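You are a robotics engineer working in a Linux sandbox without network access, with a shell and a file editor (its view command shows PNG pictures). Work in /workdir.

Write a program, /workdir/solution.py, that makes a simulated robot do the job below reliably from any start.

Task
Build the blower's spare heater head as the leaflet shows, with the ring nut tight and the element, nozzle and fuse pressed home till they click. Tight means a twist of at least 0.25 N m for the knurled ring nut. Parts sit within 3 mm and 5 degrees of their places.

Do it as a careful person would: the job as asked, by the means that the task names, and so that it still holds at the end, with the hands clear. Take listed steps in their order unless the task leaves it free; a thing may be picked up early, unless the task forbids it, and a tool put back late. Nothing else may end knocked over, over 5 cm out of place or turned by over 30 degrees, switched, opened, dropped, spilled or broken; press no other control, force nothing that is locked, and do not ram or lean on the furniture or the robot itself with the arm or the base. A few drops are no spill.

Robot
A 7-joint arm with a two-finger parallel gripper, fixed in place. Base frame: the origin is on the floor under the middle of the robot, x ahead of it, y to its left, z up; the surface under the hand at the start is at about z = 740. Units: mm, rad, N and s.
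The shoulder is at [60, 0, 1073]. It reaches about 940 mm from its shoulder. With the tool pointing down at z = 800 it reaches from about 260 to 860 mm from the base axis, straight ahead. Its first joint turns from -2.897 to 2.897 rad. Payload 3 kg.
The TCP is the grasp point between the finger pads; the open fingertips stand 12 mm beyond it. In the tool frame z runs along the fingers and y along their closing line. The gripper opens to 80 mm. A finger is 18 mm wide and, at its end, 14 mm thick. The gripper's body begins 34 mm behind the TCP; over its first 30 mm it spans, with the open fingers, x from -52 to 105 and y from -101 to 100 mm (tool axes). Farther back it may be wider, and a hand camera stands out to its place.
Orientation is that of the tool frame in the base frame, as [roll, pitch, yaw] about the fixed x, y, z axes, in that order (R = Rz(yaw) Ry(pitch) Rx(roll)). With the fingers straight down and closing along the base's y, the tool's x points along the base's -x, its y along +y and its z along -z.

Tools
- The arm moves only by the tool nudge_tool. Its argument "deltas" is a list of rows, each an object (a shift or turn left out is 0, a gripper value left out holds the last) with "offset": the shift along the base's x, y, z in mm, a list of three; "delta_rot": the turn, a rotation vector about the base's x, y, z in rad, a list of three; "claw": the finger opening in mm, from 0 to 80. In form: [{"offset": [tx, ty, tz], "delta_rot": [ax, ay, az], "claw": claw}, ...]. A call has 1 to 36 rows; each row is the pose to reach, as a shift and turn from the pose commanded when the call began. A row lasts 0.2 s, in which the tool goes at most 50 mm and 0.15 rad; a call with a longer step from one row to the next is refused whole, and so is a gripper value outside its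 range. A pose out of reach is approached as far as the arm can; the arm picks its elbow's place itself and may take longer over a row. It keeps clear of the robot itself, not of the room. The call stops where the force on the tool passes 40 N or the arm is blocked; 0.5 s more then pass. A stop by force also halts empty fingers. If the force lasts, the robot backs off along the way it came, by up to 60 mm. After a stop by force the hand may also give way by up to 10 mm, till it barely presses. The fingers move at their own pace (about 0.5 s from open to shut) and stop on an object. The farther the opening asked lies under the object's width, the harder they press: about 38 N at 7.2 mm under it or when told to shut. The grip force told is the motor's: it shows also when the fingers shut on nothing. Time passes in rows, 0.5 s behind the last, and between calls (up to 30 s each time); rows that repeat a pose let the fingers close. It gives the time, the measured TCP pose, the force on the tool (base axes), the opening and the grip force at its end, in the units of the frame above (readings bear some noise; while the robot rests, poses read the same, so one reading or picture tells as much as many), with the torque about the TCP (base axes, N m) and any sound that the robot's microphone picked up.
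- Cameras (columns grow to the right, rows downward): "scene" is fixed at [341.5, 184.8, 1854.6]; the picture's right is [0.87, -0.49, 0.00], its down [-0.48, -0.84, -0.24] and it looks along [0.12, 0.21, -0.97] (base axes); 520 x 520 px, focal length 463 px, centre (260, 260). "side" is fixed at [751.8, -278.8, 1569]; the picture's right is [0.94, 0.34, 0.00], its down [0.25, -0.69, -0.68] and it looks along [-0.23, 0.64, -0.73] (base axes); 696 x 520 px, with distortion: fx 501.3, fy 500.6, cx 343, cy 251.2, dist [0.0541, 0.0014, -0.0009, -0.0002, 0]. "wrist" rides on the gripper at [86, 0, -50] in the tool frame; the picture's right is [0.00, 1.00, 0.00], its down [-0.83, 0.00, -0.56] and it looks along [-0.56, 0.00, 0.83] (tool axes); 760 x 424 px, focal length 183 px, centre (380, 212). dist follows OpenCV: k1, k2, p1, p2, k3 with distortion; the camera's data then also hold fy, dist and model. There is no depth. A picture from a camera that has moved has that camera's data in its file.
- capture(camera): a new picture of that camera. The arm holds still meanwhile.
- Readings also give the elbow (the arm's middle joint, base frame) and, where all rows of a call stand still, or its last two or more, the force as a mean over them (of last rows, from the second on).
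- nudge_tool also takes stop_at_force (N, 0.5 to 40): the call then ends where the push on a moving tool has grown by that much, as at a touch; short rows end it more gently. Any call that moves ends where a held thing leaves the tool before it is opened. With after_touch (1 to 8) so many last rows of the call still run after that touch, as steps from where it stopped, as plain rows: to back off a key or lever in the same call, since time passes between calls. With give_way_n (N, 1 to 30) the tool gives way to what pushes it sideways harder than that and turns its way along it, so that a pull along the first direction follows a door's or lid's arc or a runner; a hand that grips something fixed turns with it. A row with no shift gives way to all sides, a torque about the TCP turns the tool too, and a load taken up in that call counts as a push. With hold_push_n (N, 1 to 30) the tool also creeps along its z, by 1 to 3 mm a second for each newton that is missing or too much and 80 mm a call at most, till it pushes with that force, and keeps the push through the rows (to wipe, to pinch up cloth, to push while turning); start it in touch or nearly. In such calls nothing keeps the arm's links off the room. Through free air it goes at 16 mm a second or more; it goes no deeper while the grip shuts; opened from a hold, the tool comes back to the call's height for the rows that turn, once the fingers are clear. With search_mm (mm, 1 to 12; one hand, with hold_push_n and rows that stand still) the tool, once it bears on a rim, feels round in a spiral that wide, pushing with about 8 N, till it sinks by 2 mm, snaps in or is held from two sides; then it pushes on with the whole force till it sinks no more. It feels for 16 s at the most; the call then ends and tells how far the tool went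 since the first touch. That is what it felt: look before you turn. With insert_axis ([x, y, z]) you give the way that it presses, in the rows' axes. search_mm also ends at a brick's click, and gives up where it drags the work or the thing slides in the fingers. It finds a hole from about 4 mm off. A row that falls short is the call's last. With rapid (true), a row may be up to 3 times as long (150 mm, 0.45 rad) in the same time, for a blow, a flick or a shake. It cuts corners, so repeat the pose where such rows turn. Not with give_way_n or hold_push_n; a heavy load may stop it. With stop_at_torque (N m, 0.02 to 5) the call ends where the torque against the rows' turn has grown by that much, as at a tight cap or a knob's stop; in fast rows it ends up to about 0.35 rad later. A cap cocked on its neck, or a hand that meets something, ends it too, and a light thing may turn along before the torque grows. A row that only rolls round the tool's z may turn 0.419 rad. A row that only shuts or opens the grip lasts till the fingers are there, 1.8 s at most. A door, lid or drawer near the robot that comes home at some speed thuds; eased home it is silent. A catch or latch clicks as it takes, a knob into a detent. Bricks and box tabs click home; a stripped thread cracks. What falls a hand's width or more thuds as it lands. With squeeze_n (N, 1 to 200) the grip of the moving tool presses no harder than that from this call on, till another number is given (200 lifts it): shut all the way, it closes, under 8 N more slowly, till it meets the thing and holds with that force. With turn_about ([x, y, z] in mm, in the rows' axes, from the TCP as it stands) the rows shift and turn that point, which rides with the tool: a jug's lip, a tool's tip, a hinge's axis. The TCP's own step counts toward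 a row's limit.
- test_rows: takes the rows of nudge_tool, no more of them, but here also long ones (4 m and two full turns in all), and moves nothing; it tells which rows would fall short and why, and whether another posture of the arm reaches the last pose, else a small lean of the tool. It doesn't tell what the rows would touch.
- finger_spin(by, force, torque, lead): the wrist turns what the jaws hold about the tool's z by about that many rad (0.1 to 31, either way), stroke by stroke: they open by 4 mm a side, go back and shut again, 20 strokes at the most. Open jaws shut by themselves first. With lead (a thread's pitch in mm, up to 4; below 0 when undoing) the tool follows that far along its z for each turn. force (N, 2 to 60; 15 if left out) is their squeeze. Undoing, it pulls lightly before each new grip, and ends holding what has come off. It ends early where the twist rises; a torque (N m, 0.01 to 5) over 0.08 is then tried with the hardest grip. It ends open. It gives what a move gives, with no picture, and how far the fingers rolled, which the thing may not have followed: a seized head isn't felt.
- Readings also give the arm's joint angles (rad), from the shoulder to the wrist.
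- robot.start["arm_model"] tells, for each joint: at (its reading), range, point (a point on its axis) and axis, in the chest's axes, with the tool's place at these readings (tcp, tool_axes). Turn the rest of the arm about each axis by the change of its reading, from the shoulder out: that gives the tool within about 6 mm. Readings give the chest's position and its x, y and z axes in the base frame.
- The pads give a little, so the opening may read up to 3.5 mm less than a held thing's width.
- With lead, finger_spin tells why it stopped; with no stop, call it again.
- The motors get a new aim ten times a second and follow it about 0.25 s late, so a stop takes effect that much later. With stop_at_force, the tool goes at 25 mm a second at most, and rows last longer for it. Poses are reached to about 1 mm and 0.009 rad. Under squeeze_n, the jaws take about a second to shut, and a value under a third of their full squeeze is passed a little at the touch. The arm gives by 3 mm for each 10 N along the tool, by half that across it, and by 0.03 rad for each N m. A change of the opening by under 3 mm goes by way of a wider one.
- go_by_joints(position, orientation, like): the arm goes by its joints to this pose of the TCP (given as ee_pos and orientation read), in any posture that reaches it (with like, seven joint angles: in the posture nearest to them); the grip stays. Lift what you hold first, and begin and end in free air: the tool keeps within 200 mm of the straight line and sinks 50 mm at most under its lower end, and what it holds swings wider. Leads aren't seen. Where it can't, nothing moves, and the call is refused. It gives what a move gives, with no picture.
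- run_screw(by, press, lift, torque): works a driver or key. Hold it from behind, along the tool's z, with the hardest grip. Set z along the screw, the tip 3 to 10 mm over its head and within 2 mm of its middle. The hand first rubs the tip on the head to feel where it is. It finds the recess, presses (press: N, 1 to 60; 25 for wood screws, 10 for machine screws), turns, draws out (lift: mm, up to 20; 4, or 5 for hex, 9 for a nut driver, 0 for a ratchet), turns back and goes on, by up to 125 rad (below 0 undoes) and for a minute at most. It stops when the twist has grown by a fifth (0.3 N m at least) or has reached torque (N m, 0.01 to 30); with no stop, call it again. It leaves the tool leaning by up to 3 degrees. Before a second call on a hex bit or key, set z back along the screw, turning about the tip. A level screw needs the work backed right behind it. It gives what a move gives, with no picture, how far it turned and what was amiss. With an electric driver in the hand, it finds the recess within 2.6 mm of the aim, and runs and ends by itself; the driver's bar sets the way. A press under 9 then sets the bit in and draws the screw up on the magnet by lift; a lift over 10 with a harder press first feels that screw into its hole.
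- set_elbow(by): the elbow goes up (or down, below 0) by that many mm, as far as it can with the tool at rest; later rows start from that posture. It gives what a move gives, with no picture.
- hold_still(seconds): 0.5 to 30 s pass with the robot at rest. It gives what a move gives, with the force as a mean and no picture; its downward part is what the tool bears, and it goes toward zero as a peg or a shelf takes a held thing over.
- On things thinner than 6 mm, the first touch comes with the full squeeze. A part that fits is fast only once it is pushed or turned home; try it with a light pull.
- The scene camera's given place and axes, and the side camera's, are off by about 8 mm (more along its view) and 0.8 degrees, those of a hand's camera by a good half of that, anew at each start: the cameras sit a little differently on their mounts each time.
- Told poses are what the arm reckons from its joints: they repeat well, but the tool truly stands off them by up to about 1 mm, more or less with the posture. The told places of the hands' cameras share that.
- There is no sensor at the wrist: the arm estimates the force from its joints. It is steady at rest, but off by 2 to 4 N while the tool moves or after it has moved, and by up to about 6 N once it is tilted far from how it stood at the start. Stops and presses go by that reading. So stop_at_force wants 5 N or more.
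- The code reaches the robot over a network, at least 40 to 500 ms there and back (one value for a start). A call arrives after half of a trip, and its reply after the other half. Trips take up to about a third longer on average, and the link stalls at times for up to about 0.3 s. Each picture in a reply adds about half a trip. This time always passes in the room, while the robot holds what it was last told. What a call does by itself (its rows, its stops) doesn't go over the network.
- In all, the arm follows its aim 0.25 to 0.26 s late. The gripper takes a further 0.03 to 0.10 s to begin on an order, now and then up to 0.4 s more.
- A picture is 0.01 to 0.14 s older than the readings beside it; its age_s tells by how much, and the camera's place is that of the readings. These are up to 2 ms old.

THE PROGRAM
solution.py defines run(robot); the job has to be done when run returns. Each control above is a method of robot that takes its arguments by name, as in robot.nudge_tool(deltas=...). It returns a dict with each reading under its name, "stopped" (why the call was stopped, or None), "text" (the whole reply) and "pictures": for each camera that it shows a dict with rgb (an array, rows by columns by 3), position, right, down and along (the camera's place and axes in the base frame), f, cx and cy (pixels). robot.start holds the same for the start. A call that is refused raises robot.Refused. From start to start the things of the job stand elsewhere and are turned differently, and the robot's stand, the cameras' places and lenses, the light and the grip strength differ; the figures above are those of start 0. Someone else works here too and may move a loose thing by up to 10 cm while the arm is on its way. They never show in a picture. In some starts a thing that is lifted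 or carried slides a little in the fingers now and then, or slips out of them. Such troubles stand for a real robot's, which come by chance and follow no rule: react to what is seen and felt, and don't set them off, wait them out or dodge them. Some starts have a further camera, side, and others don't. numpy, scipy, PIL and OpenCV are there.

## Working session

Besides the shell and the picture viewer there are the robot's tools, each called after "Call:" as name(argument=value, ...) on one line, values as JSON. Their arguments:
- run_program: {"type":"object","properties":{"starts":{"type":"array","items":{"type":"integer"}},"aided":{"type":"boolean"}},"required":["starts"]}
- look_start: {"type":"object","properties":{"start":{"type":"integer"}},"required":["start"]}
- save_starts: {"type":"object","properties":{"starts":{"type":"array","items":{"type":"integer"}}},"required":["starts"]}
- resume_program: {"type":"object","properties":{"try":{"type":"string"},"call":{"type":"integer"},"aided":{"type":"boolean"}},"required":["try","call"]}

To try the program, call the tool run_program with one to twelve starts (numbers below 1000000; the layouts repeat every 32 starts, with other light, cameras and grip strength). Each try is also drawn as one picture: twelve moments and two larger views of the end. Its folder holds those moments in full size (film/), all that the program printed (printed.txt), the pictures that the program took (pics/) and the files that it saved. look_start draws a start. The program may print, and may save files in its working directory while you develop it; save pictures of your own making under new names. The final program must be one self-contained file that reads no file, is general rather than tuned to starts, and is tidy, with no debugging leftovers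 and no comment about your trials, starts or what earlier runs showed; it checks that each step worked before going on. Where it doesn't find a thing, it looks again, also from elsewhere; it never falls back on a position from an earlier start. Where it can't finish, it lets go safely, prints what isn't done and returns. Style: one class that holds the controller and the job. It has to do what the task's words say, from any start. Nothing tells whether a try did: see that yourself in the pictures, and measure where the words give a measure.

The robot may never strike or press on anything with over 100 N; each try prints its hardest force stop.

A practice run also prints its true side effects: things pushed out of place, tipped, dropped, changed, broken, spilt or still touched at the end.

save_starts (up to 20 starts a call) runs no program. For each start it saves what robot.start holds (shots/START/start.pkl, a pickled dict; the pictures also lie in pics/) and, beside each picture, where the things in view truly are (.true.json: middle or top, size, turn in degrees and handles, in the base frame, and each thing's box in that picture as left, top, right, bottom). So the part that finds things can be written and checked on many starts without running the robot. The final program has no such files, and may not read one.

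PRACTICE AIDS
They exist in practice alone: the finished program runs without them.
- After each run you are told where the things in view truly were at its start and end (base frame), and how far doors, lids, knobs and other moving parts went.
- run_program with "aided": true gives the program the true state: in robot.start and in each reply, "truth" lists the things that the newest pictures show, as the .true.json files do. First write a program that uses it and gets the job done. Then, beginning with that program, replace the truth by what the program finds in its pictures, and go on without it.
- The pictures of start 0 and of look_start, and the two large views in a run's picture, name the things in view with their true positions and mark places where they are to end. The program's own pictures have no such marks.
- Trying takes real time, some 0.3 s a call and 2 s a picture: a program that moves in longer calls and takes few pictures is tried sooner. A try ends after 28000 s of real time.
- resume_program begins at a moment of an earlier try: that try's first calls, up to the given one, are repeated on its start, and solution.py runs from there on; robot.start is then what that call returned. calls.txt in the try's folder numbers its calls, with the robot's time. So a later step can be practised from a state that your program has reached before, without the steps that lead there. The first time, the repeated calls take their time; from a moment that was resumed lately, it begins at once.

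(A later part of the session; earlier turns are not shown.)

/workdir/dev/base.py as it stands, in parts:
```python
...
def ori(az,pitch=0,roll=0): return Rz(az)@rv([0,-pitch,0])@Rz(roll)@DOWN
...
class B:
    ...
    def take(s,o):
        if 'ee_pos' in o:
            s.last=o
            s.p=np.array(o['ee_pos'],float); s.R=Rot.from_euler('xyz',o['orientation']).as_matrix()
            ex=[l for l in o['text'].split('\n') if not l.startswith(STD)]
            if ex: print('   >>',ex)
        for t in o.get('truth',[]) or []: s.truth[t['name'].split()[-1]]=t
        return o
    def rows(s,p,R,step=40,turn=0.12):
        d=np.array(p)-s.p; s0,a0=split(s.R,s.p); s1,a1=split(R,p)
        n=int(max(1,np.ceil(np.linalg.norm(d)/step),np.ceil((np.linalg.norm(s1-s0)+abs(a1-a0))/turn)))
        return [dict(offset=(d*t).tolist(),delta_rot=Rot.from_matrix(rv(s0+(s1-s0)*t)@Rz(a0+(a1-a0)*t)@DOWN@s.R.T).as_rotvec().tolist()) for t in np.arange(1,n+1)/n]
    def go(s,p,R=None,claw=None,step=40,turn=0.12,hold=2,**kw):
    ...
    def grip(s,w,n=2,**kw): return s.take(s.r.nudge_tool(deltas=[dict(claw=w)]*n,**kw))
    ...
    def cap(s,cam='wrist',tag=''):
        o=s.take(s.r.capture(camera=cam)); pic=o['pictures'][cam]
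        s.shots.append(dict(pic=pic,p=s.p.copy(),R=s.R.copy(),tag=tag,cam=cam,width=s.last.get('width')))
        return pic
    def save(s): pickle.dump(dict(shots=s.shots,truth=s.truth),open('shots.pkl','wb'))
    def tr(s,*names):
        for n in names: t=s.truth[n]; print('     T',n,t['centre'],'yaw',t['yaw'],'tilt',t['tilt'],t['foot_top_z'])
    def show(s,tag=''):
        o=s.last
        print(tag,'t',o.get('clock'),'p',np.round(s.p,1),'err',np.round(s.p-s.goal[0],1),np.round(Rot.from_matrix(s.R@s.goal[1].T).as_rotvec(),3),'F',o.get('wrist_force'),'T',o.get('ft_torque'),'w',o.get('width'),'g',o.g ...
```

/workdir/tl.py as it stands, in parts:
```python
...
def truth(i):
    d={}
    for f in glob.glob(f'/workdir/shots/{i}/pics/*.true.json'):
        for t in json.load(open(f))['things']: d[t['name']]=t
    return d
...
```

```bash
cd /workdir; cat tl.py mont.py dev/cal.py; cat shots/1/pics/000_scene.true.json | head -c 5000
```

```text
import json,glob,pickle,numpy as np
def truth(i):
    d={}
    for f in glob.glob(f'/workdir/shots/{i}/pics/*.true.json'):
        for t in json.load(open(f))['things']: d[t['name']]=t
    return d
def start(i): return pickle.load(open(f'/workdir/shots/{i}/start.pkl','rb'))
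import cv2
def proj(pic,P):
    P=np.asarray(P,float); d=P-pic['position']
    z=d@pic['along']; x=d@pic['right']/z; y=d@pic['down']/z
    if 'dist' in pic:
        k1,k2,p1,p2,k3=pic['dist']; r=x*x+y*y; q=1+k1*r+k2*r*r+k3*r**3
        x,y=x*q+2*p1*x*y+p2*(r+2*x*x),y*q+p1*(r+2*y*y)+2*p2*x*y
    return np.stack([pic['cx']+pic['f']*x,pic['cy']+pic.get('fy',pic['f'])*y],-1)
def ray(pic,u,v):
    return pic['along']+pic['right']*(u-pic['cx'])/pic['f']+pic['down']*(v-pic['cy'])/pic.get('fy',pic['f'])
def back(pic,u,v,z=740):
    d=ray(pic,u,v); return pic['position']+d*(z-pic['position'][2])/d[2]
import pickle,cv2,numpy as np,sys,glob
run=sorted(glob.glob('/workdir/runs/*'))[-1] if len(sys.argv)<2 or sys.argv[1]=='-' else glob.glob(f'/workdir/runs/{sys.argv[1]}*')[0]
d=pickle.load(open(run+'/shots.pkl','rb'))
S=[s for s in d['shots'] if s['cam']=='wrist']
if len(sys.argv)>2: S=eval('S['+sys.argv[2]+']')
ims=[]
for s in S:
    im=s['pic']['rgb'][:400,220:540,::-1].copy(); cv2.putText(im,s['tag'],(3,18),0,0.55,(0,255,255),2); ims.append(im)
n=min(6,len(ims)); ims+=[ims[0]*0]*(-len(ims)%n)
cv2.imwrite('/workdir/v/a.png',np.vstack([np.hstack(ims[r:r+n]) for r in range(0,len(ims),n)]))
import numpy as np, cv2, pickle, itertools, time
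from scipy.spatial.transform import Rotation as Rot
from scipy.optimize import least_squares
def rv(v): return Rot.from_rotvec(v).as_matrix()
class View:
    def __init__(s,pic,p=None,R=None):
        s.rgb=pic['rgb']; s.f=pic['f']; s.c=np.array([pic['cx'],pic['cy']]); s.p=p; s.R=R
        s.A0=np.stack([pic['right'],pic['down'],pic['along']],1); u,_,vt=np.linalg.svd(s.A0); s.A0=u@vt; s.o0=np.array(pic['position'],float)
        s.set(np.zeros(6))
    def set(s,x):
        s.o=s.o0+s.A0@x[:3]; s.A=s.A0@rv(x[3:6])
    def proj(s,P):
        d=(P-s.o)@s.A
        return s.c+s.f*d[...,:2]/np.maximum(d[...,2:],1e-3)
    def ray(s,uv):
        uv=np.asarray(uv,float)
        return np.concatenate([(uv-s.c)/s.f,np.ones(uv.shape[:-1]+(1,))],-1)@s.A.T
    def back(s,uv,z=740.):
        d=s.ray(uv); return s.o+d*(z-s.o[2])/d[...,2:]
def matches(a,b,res=1.0,rad=14):
    mid=(a.back([380,150.])+b.back([380,150.]))/2
    X,Y=np.meshgrid(mid[0]+np.arange(-220,220,res),mid[1]+np.arange(-220,220,res))
    P=np.stack([X,Y,740+0*X],-1); G=[];M=[]
    for v in (a,b):
        uv=v.proj(P).astype(np.float32)
        g=np.log(cv2.remap(v.rgb.astype(np.float32).mean(2),uv[...,0],uv[...,1],cv2.INTER_CUBIC).clip(1)+10)
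        m=(uv[...,0]>60)&(uv[...,0]<700)&(uv[...,1]>3)&(uv[...,1]<262)
        G.append(cv2.GaussianBlur(g,(0,0),1.2)-cv2.GaussianBlur(g,(0,0),5)); M.append(m)
    h=10; rad=int(rad/res)
    m=cv2.erode((M[0]&M[1]).astype(np.uint8),np.ones((2*h+9,2*h+9)))
    k=h+rad+1; m[:k]=0;m[-k:]=0;m[:,:k]=0;m[:,-k:]=0
    flat=cv2.dilate((np.abs(G[0])>0.16).astype(np.uint8),np.ones((2*h+1,2*h+1)))==0
    pts=cv2.goodFeaturesToTrack(G[0],150,0.01,10,mask=m*flat,blockSize=7)
    out=[]
    for x,y in ([] if pts is None else pts[:,0].astype(int)):
        r=cv2.matchTemplate(G[1][y-h-rad:y+h+rad+1,x-h-rad:x+h+rad+1],G[0][y-h:y+h+1,x-h:x+h+1],cv2.TM_CCOEFF_NORMED)
        j,i=np.unravel_index(r.argmax(),r.shape)
        if r[j,i]<0.75 or min(i,j)==0 or max(i,j)==2*rad: continue
        dx=0.5*(r[j,i-1]-r[j,i+1])/(r[j,i-1]-2*r[j,i]+r[j,i+1]); dy=0.5*(r[j-1,i]-r[j+1,i])/(r[j-1,i]-2*r[j,i]+r[j+1,i])
        out.append(np.r_[a.proj(P[y,x]),b.proj(P[y,x]+res*np.array([i+dx-rad,j+dy-rad,0]))])
    return np.array(out).reshape(-1,4)
def calibrate(V,pairs,x=None,freez=False):
    x=np.zeros(7) if x is None else x
    for rad in (16,4):
        for v in V: v.set(x)
        Ms=[(V[i],V[j],matches(V[i],V[j],rad=rad)) for i,j in pairs]
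        def f(x):
            for v in V: v.set(x)
            return np.concatenate([(a.back(m[:,:2],740+x[6])-b.back(m[:,2:],740+x[6]))[:,:2].ravel() for a,b,m in Ms]+[x[:3]/30,x[3:6]*10,x[6:]*(0.01 if freez else 100)])
        for sc in (2,0.4):
            r=least_squares(f,x,loss='cauchy',f_scale=sc,x_scale=[1,1,1,.01,.01,.01,1]); x=r.x
        e=np.abs(r.fun[:-7]); print('n',len(e)//2,'med',np.median(e).round(2),'inl',(e<0.7).mean().round(2),x[:3].round(2),np.degrees(x[3:6]).round(2),x[6].round(2))
    for v in V: v.set(x)
    return x
def load(run):
    d=pickle.load(open(f'/workdir/runs/{run}/shots.pkl','rb'))
    V=[View(s['pic'],s['p'],s['R']) for s in d['shots'] if s['cam']=='wrist']
    for v,s in zip(V,[s for s in d['shots'] if s['cam']=='wrist']): v.tag=s['tag']
    return V,d['truth']
if __name__=='__main__':
    V,T=load('004_start1')
    for v in V[:3]: print(v.R.T@(v.o-v.p),(v.R.T@v.A).round(4))
    t=time.time()
    for grp in ([0,1,2],[3,4,5],[12,13,14],[15,16,17],[18,19,20],[21,22,23],[12,13,14,15,16,17],[15,16,17,18,19,20,21,22,23]):
        calibrate(V,list(itertools.combinations(grp,2))); print()
    print(time.time()-t)
{"time_s": 0.0, "things": [{"name": "heater housing", "centre": [549.0, 154.0, 778.0], "size": [150.0, 130.0, 76.0], "yaw": -178.0, "tilt": 0, "foot_top_z": [740.0, 816.0], "box": [283, 218, 329, 272]}, {"name": "mica sleeve", "centre": [551.0, 264.0, 785.0], "size": [33.0, 33.0, 91.0], "yaw": -81.0, "tilt": 0, "foot_top_z": [740.0, 831.0], "box": [286, 193, 297, 216]}, {"name": "diffuser disc", "centre": [533.0, 483.0, 755.0], "size": [32.0, 32.0, 12.0], "yaw": 172.0, "tilt": 0, "foot_top_z": [749.0, 761.0], "box": [259, 139, 270, 151]}, {"name": "ribbed guard", "centre": [508.0, -103.0, 800.0], "size": [49.0, 49.0, 121.0], "yaw":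 -165.0, "tilt": 0, "foot_top_z": [740.0, 861.0], "box": [298, 324, 322, 345]}, {"name": "heating element", "centre": [624.0, 360.0, 810.0], "size": [26.0, 26.0, 118.0], "yaw": -82.0, "tilt": 0, "foot_top_z": [751.0, 869.0], "box": [300, 154, 312, 176]}, {"name": "knurled ring nut", "centre": [589.0, -41.0, 750.0], "size": [58.0, 58.0, 21.0], "yaw": 79.0, "tilt": 0, "foot_top_z": [740.0, 761.0], "box": [319, 296, 341, 318]}, {"name": "copper nozzle", "centre": [469.0, -295.0, 766.0], "size": [47.0, 47.0, 52.0], "yaw": -73.0, "tilt": 0, "foot_top_z": [740.0, 792.0], "box": [304, 403, 323, 423]}, {"name": "thermal fuse", "centre": [474.0, 18.0, 760.0], "size": [16.0, 16.0, 40.0], "yaw": -76.0, "tilt": 0, "foot_top_z": [740.0, 780.0], "box": [281, 291, 288, 300]}]}
```

View /workdir/start0/pics/000_side.png

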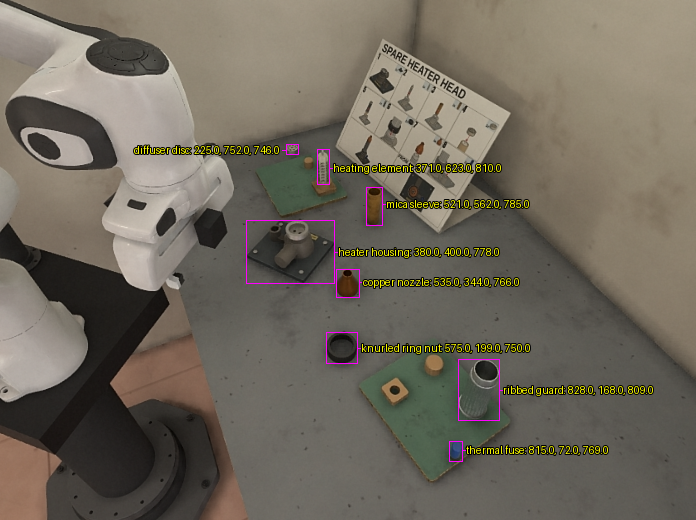

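```bash
cd /workdir; ls runs/011_start1 runs/011_start1/pics runs/011_start1/film; python3 mont.py 011; ls runs/005_start11/pics
```

```text
runs/011_start1:
calls.txt
film
film.png
pics
printed.txt
shots.pkl
solution.py

runs/011_start1/film:
00_96s.png
01_102s.png
02_107s.png
03_120s.png
04_126s.png
05_136s.png
06_145s.png
07_153s.png
08_162s.png
09_180s.png
10_190s.png
11_197s.png

runs/011_start1/pics:
117_wrist.json
117_wrist.png
123_wrist.json
123_wrist.png
125_wrist.json
125_wrist.png
130_wrist.json
130_wrist.png
134_wrist.json
134_wrist.png
135_side.json
135_side.png
139_wrist.json
139_wrist.png
144_wrist.json
144_wrist.png
157_wrist.json
157_wrist.png
158_side.json
158_side.png
000_scene.json
000_scene.png
000_side.json
000_side.png
000_wrist.json
000_wrist.png
005_wrist.json
005_wrist.png
008_wrist.json
008_wrist.png
010_wrist.json
010_wrist.png
012_wrist.json
012_wrist.png
015_wrist.json
015_wrist.png
017_wrist.json
017_wrist.png
020_wrist.json
020_wrist.png
022_wrist.json
022_wrist.png
025_wrist.json
025_wrist.png
027_wrist.json
027_wrist.png
```

View /workdir/v/a.png

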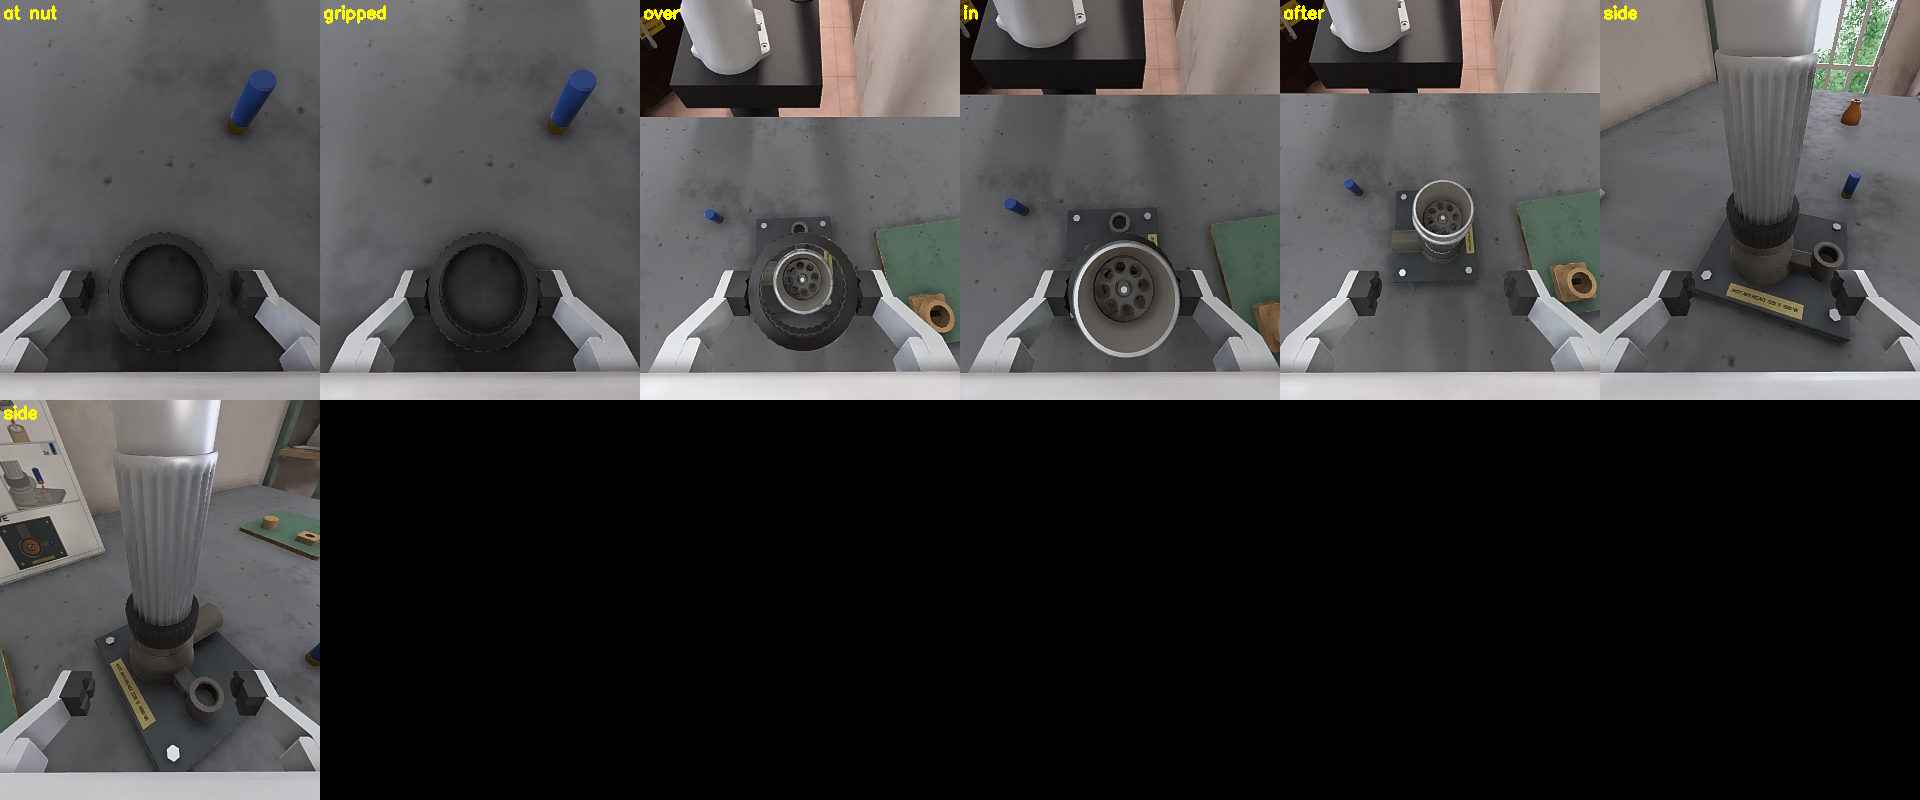

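```bash
cd /workdir; cat > dev/e8.py <<'EOF'
def run(robot):
    b=B(robot); T=b.truth
    def J(): print('     J',b.last['joint angles'],b.last['elbow'])
    H=np.array([563.5,164.4,0])
    th=np.radians(78)
    def pose(beta,back,z): 
        return H+[np.cos(beta)*back,np.sin(beta)*back,z],ori(beta,-th)
    def arc(b0,b1,back,z,claw=None,step=0.12,hold=1,**kw):
        n=int(np.ceil(abs(b1-b0)/step)); rows=[]
        for t in list(np.linspace(b0,b1,n+1)[1:])+[b1]*hold:
            p,R=pose(t,back,z)
            rows.append(dict(offset=(p-b.p).tolist(),delta_rot=Rot.from_matrix(R@b.R.T).as_rotvec().tolist()))
            if claw is not None: rows[-1]['claw']=claw
        b.goal=p,R
        return b.take(b.r.nudge_tool(deltas=rows,**kw))
    b.go(*pose(2.45,70,824),claw=80); 
    b.go(*pose(2.45,5,823),step=5,stop_at_force=8); b.show('at'); b.cap(tag='at'); b.tr('nut','guard','housing')
    z=823
    for k in range(8):
        b.grip(0,n=5,squeeze_n=15); b.show('grip'); b.tr('nut')
        o=arc(2.45,1.55,5,z,stop_at_torque=0.5); b.show('turned %s'%o['stopped']); b.tr('nut','housing','guard')
        if k==0: b.cap(tag='turned')
        b.grip(68); b.show('open'); b.tr('nut')
        if o['stopped']: break
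        arc(1.55,2.45,5,z,step=0.14); b.show('back')
    b.cap(tag='end'); b.cap('side')
    b.save()
EOF
cat dev/base.py dev/e8.py > solution.py
```

```text
(no output)
```

Call:
resume_program(try="011_start1", call=128, aided=true)

```text
start 1: the program ran to its end; ended at 274 s after 38 calls; force stops 0; side effects: none; picture: runs/012_start1/film.png
truly, at the start (base frame, mm): heater housing middle [549.0, 154.0, 778.0], turned -178.0 degrees; mica sleeve middle [551.0, 264.0, 785.0], turned -81.0 degrees; diffuser disc middle [533.0, 483.0, 755.0], turned 172.0 degrees; ribbed guard middle [508.0, -103.0, 800.0], turned -165.0 degrees; heating element middle [624.0, 360.0, 810.0], turned -82.0 degrees; knurled ring nut middle [589.0, -41.0, 750.0], turned 79.0 degrees; copper nozzle middle [469.0, -295.0, 766.0], turned -73.0 degrees; thermal fuse middle [474.0, 18.0, 760.0], turned -76.0 degrees
truly, at the end (base frame, mm): heater housing middle [549.0, 154.0, 778.0], turned -178.0 degrees; diffuser disc middle [563.0, 164.0, 902.0], turned -171.0 degrees; ribbed guard middle [563.0, 165.0, 877.0], turned -136.0 degrees; knurled ring nut middle [564.0, 165.0, 818.0], turned 53.0 degrees; copper nozzle middle [469.0, -295.0, 766.0], turned -73.0 degrees; thermal fuse middle [474.0, 18.0, 760.0], turned -76.0 degrees; element board middle [572.0, 403.0, 757.0], turned -82.0 degrees; heater leaflet middle [907.0, 351.0, 873.0], turned -85.0 degrees
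.3] T [0.21, 0.26, -0.48] w 57.7 g 12.9
     T nut [563.0, 164.0, 819.0] yaw -162.0 tilt 0 [809.0, 830.0]
turned None t 250.9 p [563.6 170.1 822.8] err [-0.   0.7 -0.2] [ 0.    -0.001 -0.002] F [-8.8, -4.8, 5.4] T [0.91, 0.03, -0.15] w 57.4 g 13.1
     T nut [564.0, 165.0, 819.0] yaw 146.0 tilt 0 [808.0, 829.0]
     T housing [549.0, 154.0, 778.0] yaw -178.0 tilt 0 [740.0, 816.0]
     T guard [563.0, 165.0, 877.0] yaw -136.0 tilt 0 [816.0, 937.0]
open t 253.0 p [563.6 170.1 822.9] err [-0.   0.7 -0.1] [ 0.    -0.001  0.   ] F [1.8, 2.1, 5.3] T [0.96, 0.04, -0.13] w 67.6 g 0.1
     T nut [564.0, 165.0, 819.0] yaw 146.0 tilt 0 [808.0, 829.0]
back t 255.2 p [562.2 171.4 823.7] err [2.6 3.8 0.7] [-0.001 -0.007  0.005] F [1.5, 5.2, 0.1] T [0.2, 0.05, -0.58] w 67.6 g 0.0
grip t 257.9 p [560.8 166.6 823.2] err [ 1.2 -1.   0.2] [-0.003 -0.005 -0.003] F [-4.6, -3.3, 2.3] T [0.02, 0.26, -0.71] w 57.1 g 13.4
     T nut [564.0, 165.0, 819.0] yaw 149.0 tilt 0 [808.0, 829.0]
turned None t 260.8 p [563.7 172.  823.3] err [0.1 2.6 0.3] [-0.001 -0.001  0.   ] F [-2.8, -3.5, 4.8] T [0.92, -0.08, -0.16] w 56.0 g 13.7
     T nut [564.0, 165.0, 819.0] yaw 104.0 tilt 0 [808.0, 829.0]
     T housing [549.0, 154.0, 778.0] yaw -178.0 tilt 0 [740.0, 816.0]
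     T guard [563.0, 165.0, 877.0] yaw -136.0 tilt 0 [816.0, 937.0]
open t 262.7 p [563.7 172.  823.3] err [0.1 2.6 0.3] [ 0.001 -0.001  0.003] F [1.1, 1.8, 4.2] T [0.89, -0.11, -0.12] w 67.9 g 0.2
     T nut [564.0, 165.0, 819.0] yaw 104.0 tilt 0 [808.0, 829.0]
back t 264.9 p [560.8 169.3 823.3] err [1.2 1.7 0.3] [0.    0.    0.004] F [2.4, 4.6, 0.7] T [0.36, 0.27, -0.46] w 67.9 g 0.2
grip t 267.2 p [559.8 167.7 823.5] err [0.2 0.1 0.5] [ 0.001  0.001 -0.002] F [-3.4, -0.3, 2.8] T [0.17, 0.5, -0.37] w 57.4 g 12.0
     T nut [564.0, 165.0, 819.0] yaw 104.0 tilt 0 [808.0, 829.0]
turned None t 269.6 p [563.3 169.8 822.9] err [-0.3  0.4 -0.1] [0.001 0.003 0.005] F [-6.4, -2.6, 9.2] T [0.86, -0.05, 0.03] w 57.1 g 12.5
     T nut [564.0, 165.0, 818.0] yaw 53.0 tilt 0 [808.0, 829.0]
     T housing [549.0, 154.0, 778.0] yaw -178.0 tilt 0 [740.0, 816.0]
     T guard [563.0, 165.0, 877.0] yaw -136.0 tilt 0 [816.0, 937.0]
open t 271.1 p [563.3 169.8 822.9] err [-0.3  0.4 -0.1] [0.001 0.002 0.005] F [-1.0, 1.6, 5.4] T [0.96, -0.07, 0.12] w 68.1 g 0.1
     T nut [564.0, 165.0, 818.0] yaw 53.0 tilt 0 [808.0, 829.0]
back t 273.3 p [560.5 169.3 823.2] err [0.9 1.7 0.2] [ 0.005 -0.004 -0.002] F [1.5, 5.0, 0.7] T [0.34, 0.17, -0.52] w 68.1 g 0.2
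```

```bash
cd /workdir; cat runs/012_start1/printed.txt | grep -v "T guard" | head -70; python3 mont.py 012
```

```text
   >> ['taken']
at t 202.0 p [559.7 168.  823.6] err [0.1 0.4 0.6] [-0.007  0.001  0.002] F [0.8, 4.7, 0.9] T [0.26, 0.13, -0.39] w 80.0 g 0.0
     T nut [563.0, 164.0, 820.0] yaw 73.0 tilt 0 [810.0, 831.0]
     T housing [549.0, 154.0, 778.0] yaw -178.0 tilt 0 [740.0, 816.0]
grip t 205.0 p [558.9 167.1 823.4] err [-0.7 -0.5  0.4] [-0.008  0.002 -0.004] F [-0.7, 1.9, 1.4] T [0.33, 0.12, -0.3] w 57.1 g 12.2
     T nut [563.0, 164.0, 820.0] yaw 73.0 tilt 0 [810.0, 831.0]
turned None t 208.0 p [562.9 169.3 823.2] err [-0.7 -0.1  0.2] [0.    0.002 0.   ] F [-2.2, 0.3, 4.9] T [0.67, 0.05, -0.05] w 57.1 g 16.0
     T nut [563.0, 164.0, 820.0] yaw 21.0 tilt 0 [810.0, 831.0]
     T housing [549.0, 154.0, 778.0] yaw -178.0 tilt 0 [740.0, 816.0]
open t 209.3 p [564.  170.4 822.9] err [ 0.4  1.  -0.1] [ 0.    -0.003 -0.   ] F [1.5, 2.4, 4.4] T [0.74, -0.03, -0.15] w 68.1 g 0.1
     T nut [563.0, 164.0, 820.0] yaw 21.0 tilt 0 [810.0, 831.0]
back t 211.5 p [559.8 167.4 823.3] err [ 0.2 -0.2  0.3] [ 0.002 -0.001  0.004] F [1.5, 4.6, 2.1] T [0.32, 0.23, -0.42] w 68.1 g 0.1
grip t 213.8 p [559.5 167.  823.3] err [-0.1 -0.6  0.3] [ 0.002 -0.001  0.001] F [1.3, 4.2, 2.2] T [0.32, 0.28, -0.45] w 57.7 g 12.4
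     T nut [563.0, 164.0, 820.0] yaw 21.0 tilt 0 [810.0, 831.0]
turned None t 216.2 p [562.7 168.7 823.2] err [-0.9 -0.7  0.2] [-0.002  0.    -0.002] F [-3.3, 0.8, 5.1] T [0.75, 0.07, 0.01] w 57.7 g 12.3
     T nut [563.0, 164.0, 820.0] yaw -30.0 tilt 0 [809.0, 830.0]
     T housing [549.0, 154.0, 778.0] yaw -178.0 tilt 0 [740.0, 816.0]
open t 217.5 p [563.1 169.9 823. ] err [-0.5  0.5  0. ] [-0.002  0.     0.   ] F [-0.3, 2.8, 4.1] T [0.8, 0.1, 0.08] w 67.6 g 0.0
     T nut [563.0, 164.0, 820.0] yaw -30.0 tilt 0 [809.0, 830.0]
back t 219.7 p [560.3 167.5 823.1] err [ 0.7 -0.1  0.1] [-0.002  0.002  0.001] F [0.6, 2.9, 2.6] T [0.37, 0.31, -0.46] w 67.6 g 0.0
grip t 222.0 p [560.  166.4 823.2] err [ 0.4 -1.2  0.2] [-0.004  0.002 -0.003] F [-0.7, 1.6, 2.3] T [0.31, 0.35, -0.46] w 56.8 g 13.1
     T nut [563.0, 164.0, 820.0] yaw -30.0 tilt 0 [809.0, 830.0]
turned None t 224.4 p [563.  169.1 822.8] err [-0.6 -0.3 -0.2] [0.001 0.001 0.002] F [-0.5, -1.4, 5.4] T [0.66, 0.23, -0.28] w 56.3 g 14.4
     T nut [563.0, 164.0, 820.0] yaw -79.0 tilt 0 [809.0, 830.0]
     T housing [549.0, 154.0, 778.0] yaw -178.0 tilt 0 [740.0, 816.0]
open t 226.2 p [563.  169.1 822.8] err [-0.6 -0.3 -0.2] [0.001 0.001 0.002] F [1.7, 2.7, 4.2] T [0.72, 0.12, -0.23] w 68.1 g 0.0
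     T nut [563.0, 164.0, 820.0] yaw -78.0 tilt 0 [809.0, 830.0]
back t 228.4 p [560.5 169.1 823. ] err [0.9 1.5 0. ] [-0.     0.002  0.002] F [0.1, 4.5, 0.6] T [0.31, 0.12, -0.29] w 68.1 g 0.0
grip t 230.7 p [559.1 167.2 822.9] err [-0.5 -0.4 -0.1] [ 0.005  0.001 -0.004] F [-4.8, 0.1, 2.7] T [0.33, 0.24, -0.37] w 57.1 g 13.1
     T nut [563.0, 164.0, 820.0] yaw -78.0 tilt 0 [809.0, 830.0]
turned None t 233.1 p [562.9 169.3 822.5] err [-0.7 -0.1 -0.5] [-0.007  0.002  0.   ] F [-5.7, -2.0, 6.1] T [0.87, -0.11, -0.06] w 57.1 g 12.9
     T nut [563.0, 164.0, 819.0] yaw -130.0 tilt 0 [809.0, 830.0]
     T housing [549.0, 154.0, 778.0] yaw -178.0 tilt 0 [740.0, 816.0]
open t 234.7 p [562.8 169.3 822.5] err [-0.8 -0.1 -0.5] [-0.007  0.002  0.   ] F [1.1, 1.5, 5.2] T [0.89, -0.07, -0.04] w 67.9 g 0.1
     T nut [563.0, 164.0, 819.0] yaw -130.0 tilt 0 [809.0, 830.0]
back t 237.0 p [561.7 169.4 823.4] err [2.1 1.8 0.4] [ 0.005 -0.002  0.002] F [0.6, 3.7, 1.0] T [0.33, 0.18, -0.32] w 67.9 g 0.1
grip t 239.4 p [560.1 166.4 823.3] err [ 0.5 -1.2  0.3] [0.002 0.003 0.002] F [-5.7, -1.4, 4.0] T [0.25, 0.56, -0.36] w 57.7 g 12.9
     T nut [563.0, 164.0, 819.0] yaw -128.0 tilt 0 [809.0, 830.0]
turned None t 241.9 p [563.1 168.3 822.8] err [-0.5 -1.1 -0.2] [-0.001  0.003  0.002] F [-7.6, -5.4, 5.6] T [0.54, 0.0, -0.11] w 57.7 g 12.6
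     T nut [563.0, 164.0, 819.0] yaw -180.0 tilt 0 [809.0, 830.0]
     T housing [549.0, 154.0, 778.0] yaw -178.0 tilt 0 [740.0, 816.0]
open t 243.6 p [563.  168.3 822.8] err [-0.6 -1.1 -0.2] [-0.001  0.003  0.002] F [0.9, 2.4, 3.7] T [0.63, -0.12, -0.08] w 67.6 g 0.1
     T nut [563.0, 164.0, 819.0] yaw 180.0 tilt 0 [809.0, 830.0]
back t 245.8 p [561.5 171.8 823. ] err [1.9 4.2 0. ] [ 0.007  0.001 -0.002] F [-1.4, 3.1, 0.1] T [0.28, 0.17, -0.47] w 67.9 g 1.1
grip t 248.4 p [559.4 167.3 822.8] err [-0.2 -0.3 -0.2] [ 0.002  0.002 -0.003] F [-8.0, -5.7, 3.3] T [0.21, 0.26, -0.48] w 57.7 g 12.9
     T nut [563.0, 164.0, 819.0] yaw -162.0 tilt 0 [809.0, 830.0]
turned None t 250.9 p [563.6 170.1 822.8] err [-0.   0.7 -0.2] [ 0.    -0.001 -0.002] F [-8.8, -4.8, 5.4] T [0.91, 0.03, -0.15] w 57.4 g 13.1
     T nut [564.0, 165.0, 819.0] yaw 146.0 tilt 0 [808.0, 829.0]
     T housing [549.0, 154.0, 778.0] yaw -178.0 tilt 0 [740.0, 816.0]
open t 253.0 p [563.6 170.1 822.9] err [-0.   0.7 -0.1] [ 0.    -0.001  0.   ] F [1.8, 2.1, 5.3] T [0.96, 0.04, -0.13] w 67.6 g 0.1
     T nut [564.0, 165.0, 819.0] yaw 146.0 tilt 0 [808.0, 829.0]
back t 255.2 p [562.2 171.4 823.7] err [2.6 3.8 0.7] [-0.001 -0.007  0.005] F [1.5, 5.2, 0.1] T [0.2, 0.05, -0.58] w 67.6 g 0.0
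grip t 257.9 p [560.8 166.6 823.2] err [ 1.2 -1.   0.2] [-0.003 -0.005 -0.003] F [-4.6, -3.3, 2.3] T [0.02, 0.26, -0.71] w 57.1 g 13.4
     T nut [564.0, 165.0, 819.0] yaw 149.0 tilt 0 [808.0, 829.0]
turned None t 260.8 p [563.7 172.  823.3] err [0.1 2.6 0.3] [-0.001 -0.001  0.   ] F [-2.8, -3.5, 4.8] T [0.92, -0.08, -0.16] w 56.0 g 13.7
     T nut [564.0, 165.0, 819.0] yaw 104.0 tilt 0 [808.0, 829.0]
     T housing [549.0, 154.0, 778.0] yaw -178.0 tilt 0 [740.0, 816.0]
open t 262.7 p [563.7 172.  823.3] err [0.1 2.6 0.3] [ 0.001 -0.001  0.003] F [1.1, 1.8, 4.2] T [0.89, -0.11, -0.12] w 67.9 g 0.2
     T nut [564.0, 165.0, 819.0] yaw 104.0 tilt 0 [808.0, 829.0]
back t 264.9 p [560.8 169.3 823.3] err [1.2 1.7 0.3] [0.    0.    0.004] F [2.4, 4.6, 0.7] T [0.36, 0.27, -0.46] w 67.9 g 0.2
grip t 267.2 p [559.8 167.7 823.5] err [0.2 0.1 0.5] [ 0.001  0.001 -0.002] F [-3.4, -0.3, 2.8] T [0.17, 0.5, -0.37] w 57.4 g 12.0
     T nut [564.0, 165.0, 819.0] yaw 104.0 tilt 0 [808.0, 829.0]
turned None t 269.6 p [563.3 169.8 822.9] err [-0.3  0.4 -0.1] [0.001 0.003 0.005] F [-6.4, -2.6, 9.2] T [0.86, -0.05, 0.03] w 57.1 g 12.5
     T nut [564.0, 165.0, 818.0] yaw 53.0 tilt 0 [808.0, 829.0]
     T housing [549.0, 154.0, 778.0] yaw -178.0 tilt 0 [740.0, 816.0]
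open t 271.1 p [563.3 169.8 822.9] err [-0.3  0.4 -0.1] [0.001 0.002 0.005] F [-1.0, 1.6, 5.4] T [0.96, -0.07, 0.12] w 68.1 g 0.1
     T nut [564.0, 165.0, 818.0] yaw 53.0 tilt 0 [808.0, 829.0]
back t 273.3 p [560.5 169.3 823.2] err [0.9 1.7 0.2] [ 0.005 -0.004 -0.002] F [1.5, 5.0, 0.7] T [0.34, 0.17, -0.52] w 68.1 g 0.2
```

View /workdir/v/a.png

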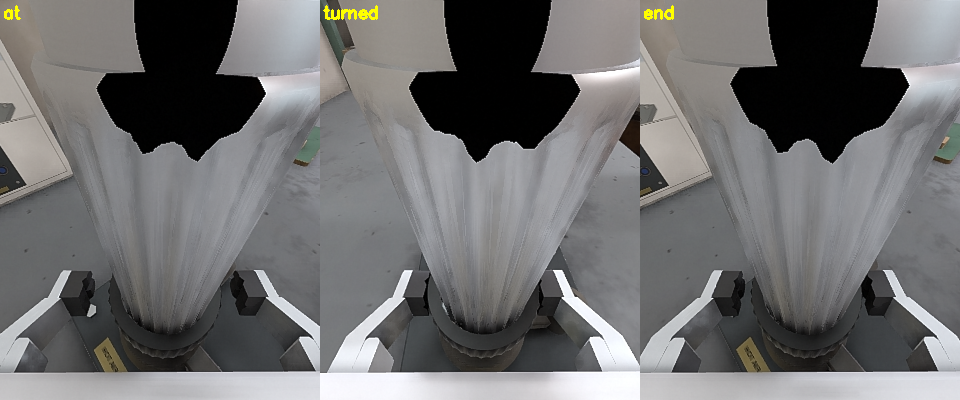

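```bash
cd /workdir; tail -3 runs/012_start1/calls.txt; cat > dev/base2.py <<'EOF'
import numpy as np, cv2, pickle, time
from scipy.spatial.transform import Rotation as Rot
DOWN=np.diag([-1.,1,-1])
def Rz(a): return Rot.from_rotvec([0,0,a]).as_matrix()
def rv(v): return Rot.from_rotvec(v).as_matrix()
def ori(az,pitch=0,roll=0): return Rz(az)@rv([0,-pitch,0])@Rz(roll)@DOWN
def split(R,p):
    z=R[:,2]; ax=np.cross([0,0,-1.],z); n=np.linalg.norm(ax)
    sw=ax/max(n,1e-9)*np.arctan2(n,-z[2]); M=rv(-sw)@R@DOWN
    az=np.arctan2(p[1],p[0]-60); psi=np.arctan2(M[1,0],M[0,0])
    return sw,az+(psi-az+2.36)%(2*np.pi)-2.36
STD=('clock','ee_pos','orientation','wrist_force','ft_torque','width','gripper_force','joint angles','elbow','joints allow','chest ','mean force','stops so far')
class B:
    def __init__(s,robot):
        s.r=robot; s.last=robot.start; s.truth={}
        s.take(robot.start)
        if 'ee_pos' not in robot.start: s.still(0.5)
        s.shots=[]; s.cp,s.cR=s.p,s.R
    def take(s,o):
        if 'ee_pos' in o:
            s.last=o
            s.p=np.array(o['ee_pos'],float); s.R=Rot.from_euler('xyz',o['orientation']).as_matrix()
            ex=[l for l in o['text'].split('\n') if not l.startswith(STD)]
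            if ex: print('   >>',ex)
        for t in o.get('truth',[]) or []: s.truth[t['name'].split()[-1]]=t
        return o
    def send(s,poses,claw=None,**kw):
        rows=[dict(offset=(p-s.cp).tolist(),delta_rot=Rot.from_matrix(R@s.cR.T).as_rotvec().tolist()) for p,R in poses]
        if claw is not None:
            for r in rows: r['claw']=claw
        o=s.take(s.r.nudge_tool(deltas=rows,**kw))
        if o['stopped'] or 'out of reach' in o['text']:
            P=[(s.cp,s.cR)]+list(poses); best=1e9
            for (p0,R0),(p1,R1) in zip(P,P[1:]):
                w=Rot.from_matrix(R1@R0.T).as_rotvec()
                for t in np.linspace(0,1,21):
                    p=p0+(p1-p0)*t; R=rv(w*t)@R0
                    d=np.linalg.norm(p-s.p)+100*Rot.from_matrix(R@s.R.T).magnitude()
                    if d<best: best=d; b=p,R
            s.cp,s.cR=b
        else: s.cp,s.cR=poses[-1]
        return o
    def line(s,p,R,step=40,turn=0.12):
        d=np.array(p)-s.cp; s0,a0=split(s.cR,s.cp); s1,a1=split(R,p)
        n=int(max(1,np.ceil(np.linalg.norm(d)/step),np.ceil((np.linalg.norm(s1-s0)+abs(a1-a0))/turn)))
        return [(s.cp+d*t,rv(s0+(s1-s0)*t)@Rz(a0+(a1-a0)*t)@DOWN) for t in np.arange(1,n+1)/n]
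    def go(s,p,R=None,claw=None,step=40,turn=0.12,hold=1,**kw):
        R=s.cR if R is None else R; p=np.array(p,float)
        P=s.line(p,R,step,turn); P+=[P[-1]]*hold
        for i in range(0,len(P),36):
            o=s.send(P[i:i+36],claw,**kw)
            if o['stopped']: break
        return o
    def joints(s,p,R,like=None):
        kw={} if like is None else dict(like=list(like))
        o=s.take(s.r.go_by_joints(position=list(map(float,p)),orientation=Rot.from_matrix(R).as_euler('xyz').tolist(),**kw)); s.cp,s.cR=np.array(p,float),R
        return o
    def grip(s,w,n=2,**kw): return s.take(s.r.nudge_tool(deltas=[dict(claw=w)]*n,**kw))
    def still(s,t=0.6): return s.take(s.r.hold_still(seconds=t))
    def cap(s,cam='wrist',tag=''):
        o=s.take(s.r.capture(camera=cam)); pic=o['pictures'][cam]
        s.shots.append(dict(pic=pic,p=s.p.copy(),R=s.R.copy(),tag=tag,cam=cam,width=s.last.get('width'),truth=dict(s.truth)))
        return pic
    def save(s): pickle.dump(dict(shots=s.shots,truth=s.truth),open('shots.pkl','wb'))
    def tr(s,*names):
        print('     T',' | '.join(f"{n} {s.truth[n]['centre']} y{s.truth[n]['yaw']} t{s.truth[n]['tilt']} {s.truth[n]['foot_top_z']}" for n in names))
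    def J(s): print('     J',s.last['joint angles'],s.last['elbow'])
    def show(s,tag=''):
        o=s.last
        print(tag,'t',o.get('clock'),'p',np.round(s.p,1),'err',np.round(s.p-s.cp,1),np.round(Rot.from_matrix(s.R@s.cR.T).as_rotvec(),3),'F',o.get('wrist_force'),'T',o.get('ft_torque'),'w',o.get('width'),'g',o.get('gripper_force'))
EOF
cat > dev/e9.py <<'EOF'
def run(robot):
    b=B(robot); T=b.truth
    H=np.array([563.5,164.4,0])
    th=np.radians(78)
    def pose(beta,back,z): 
        return H+[np.cos(beta)*back,np.sin(beta)*back,z],ori(beta,-th)
    def arc(b0,b1,back,z,claw=None,step=0.12,hold=1,**kw):
        n=int(np.ceil(abs(b1-b0)/step))
        return b.send([pose(t,back,z) for t in list(np.linspace(b0,b1,n+1)[1:])+[b1]*hold],claw,**kw)
    b.go(*pose(2.45,70,824),claw=80); b.show('out'); b.J()
    b.joints(*pose(2.45,90,850),like=b.last['joint angles']); b.show('joints'); b.J()
    b.go(*pose(2.45,70,824)); b.show('out')
    b.go(*pose(2.45,5,821),step=8); b.show('at')
    z=821
    A=[];y=[]
    def note():
        n=b.R[:2,1]; A.append(n); y.append(n@b.p[:2])
    for k in range(34):
        b.grip(0,n=1,squeeze_n=12); b.show('grip'); note()
        o=arc(2.45,1.55,5,z,stop_at_torque=0.6); b.show('turned %s'%o['stopped']); b.tr('nut','housing'); note()
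        b.grip(76,n=1); b.show('open')
        H[:2]=np.linalg.lstsq(np.array(A[-6:]),np.array(y[-6:]),rcond=None)[0]; print('   H',H.round(2))
        if o['stopped'] or abs(T['housing']['yaw']+178)>1.5: break
        z=T['nut']['centre'][2]+3
        arc(1.55,2.45,5,z,step=0.14)
    b.cap(tag='end'); b.cap('side')
    b.save()
EOF
cat dev/base2.py dev/e9.py > solution.py
```

```text
164 273.3 s nudge_tool
165 273.5 s capture
166 273.7 s capture
```

Call:
resume_program(try="012_start1", call=164, aided=true)

```text
start 1: the program ran to its end; ended at 416 s after 73 calls; force stops 0; side effects: none; picture: runs/013_start1/film.png
truly, at the start (base frame, mm): heater housing middle [549.0, 154.0, 778.0], turned -178.0 degrees; mica sleeve middle [551.0, 264.0, 785.0], turned -81.0 degrees; diffuser disc middle [533.0, 483.0, 755.0], turned 172.0 degrees; ribbed guard middle [508.0, -103.0, 800.0], turned -165.0 degrees; heating element middle [624.0, 360.0, 810.0], turned -82.0 degrees; knurled ring nut middle [589.0, -41.0, 750.0], turned 79.0 degrees; copper nozzle middle [469.0, -295.0, 766.0], turned -73.0 degrees; thermal fuse middle [474.0, 18.0, 760.0], turned -76.0 degrees
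truly, at the end (base frame, mm): heater housing middle [549.0, 155.0, 778.0], turned 179.0 degrees; diffuser disc middle [564.0, 165.0, 902.0], turned -173.0 degrees; ribbed guard middle [564.0, 165.0, 876.0], turned -139.0 degrees; knurled ring nut middle [564.0, 165.0, 814.0], turned 55.0 degrees; copper nozzle middle [469.0, -295.0, 766.0], turned -73.0 degrees; thermal fuse middle [474.0, 18.0, 760.0], turned -76.0 degrees; element board middle [572.0, 403.0, 757.0], turned -82.0 degrees; heater leaflet middle [907.0, 351.0, 873.0], turned -85.0 degrees
] F [0.2, 1.9, 5.7] T [0.86, 0.14, 0.04] w 57.7 g 9.6
     T nut [564.0, 165.0, 815.0] y117.0 t0 [804.0, 825.0] | housing [549.0, 154.0, 778.0] y-178.0 t0 [740.0, 816.0]
open t 381.8 p [563.4 169.1 818. ] err [-0.2 -0.5  0. ] [-0.002  0.004  0.001] F [0.1, 2.4, 5.4] T [0.88, -0.07, 0.0] w 75.7 g 0.1
   H [563.39 164.77   0.  ]
grip t 386.3 p [560.3 167.2 818.2] err [ 0.8 -0.8  0.2] [-0.002 -0.001  0.   ] F [0.4, 4.8, 2.5] T [0.32, 0.29, -0.45] w 57.4 g 9.5
turned None t 388.8 p [563.6 171.6 818.2] err [0.1 1.8 0.2] [ 0.005  0.005 -0.003] F [0.1, 3.9, 5.2] T [0.98, -0.16, -0.05] w 56.0 g 9.8
     T nut [564.0, 165.0, 814.0] y72.0 t0 [804.0, 825.0] | housing [549.0, 154.0, 778.0] y-178.0 t0 [740.0, 816.0]
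open t 389.8 p [564.1 169.5 818. ] err [ 0.6 -0.3  0. ] [ 0.004 -0.004 -0.002] F [1.0, 1.2, 4.5] T [0.86, 0.0, 0.0] w 76.0 g 0.0
   H [563.39 164.77   0.  ]
grip t 394.3 p [560.1 167.5 817.4] err [ 0.6 -0.5  0.4] [0.001 0.001 0.002] F [0.8, 5.2, 1.0] T [0.3, 0.2, -0.52] w 57.1 g 10.0
turned None t 397.3 p [563.5 169.2 817.5] err [ 0.  -0.6  0.5] [0.    0.003 0.004] F [-1.9, 0.4, 9.3] T [0.88, 0.19, 0.19] w 57.7 g 12.1
     T nut [564.0, 165.0, 814.0] y61.0 t0 [804.0, 825.0] | housing [549.0, 154.0, 778.0] y-179.0 t0 [740.0, 816.0]
open t 398.7 p [563.5 169.2 817.4] err [ 0.  -0.6  0.4] [0.    0.003 0.005] F [0.2, 2.2, 5.4] T [0.96, 0.09, -0.06] w 75.7 g 0.0
   H [563.39 164.76   0.  ]
grip t 403.2 p [560.5 167.3 816.9] err [ 1.  -0.6 -0.1] [-0.001 -0.004  0.   ] F [1.5, 4.4, 0.7] T [0.23, 0.19, -0.55] w 56.8 g 9.6
turned None t 405.7 p [563.8 170.5 817.4] err [0.3 0.7 0.4] [-0.002  0.001  0.008] F [-0.6, 3.7, 4.7] T [0.84, -0.06, 0.18] w 57.7 g 12.0
     T nut [564.0, 165.0, 814.0] y57.0 t0 [804.0, 825.0] | housing [549.0, 155.0, 778.0] y-179.0 t0 [740.0, 816.0]
open t 406.5 p [563.6 169.4 817.2] err [ 0.1 -0.4  0.2] [-0.002  0.001  0.001] F [2.0, 2.5, 4.7] T [0.86, -0.03, -0.28] w 75.7 g 0.1
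   H [563.53 164.67   0.  ]
grip t 411.0 p [560.  167.8 817.1] err [ 0.3 -0.1  0.1] [-0.002 -0.     0.001] F [2.2, 3.8, 0.7] T [0.19, 0.14, -0.48] w 57.4 g 9.9
turned None t 414.4 p [563.7 169.  816.9] err [ 0.1 -0.7 -0.1] [ 0.003 -0.001  0.01 ] F [-0.1, 0.1, 4.9] T [0.89, -0.03, 0.13] w 57.4 g 13.4
     T nut [564.0, 165.0, 814.0] y55.0 t0 [804.0, 825.0] | housing [549.0, 155.0, 778.0] y179.0 t0 [740.0, 816.0]
open t 415.4 p [564.  169.2 816.8] err [ 0.4 -0.5 -0.2] [ 0.003 -0.001  0.   ] F [2.3, 1.1, 4.4] T [0.94, 0.02, -0.17] w 75.4 g 0.0
   H [563.6  164.72   0.  ]
```

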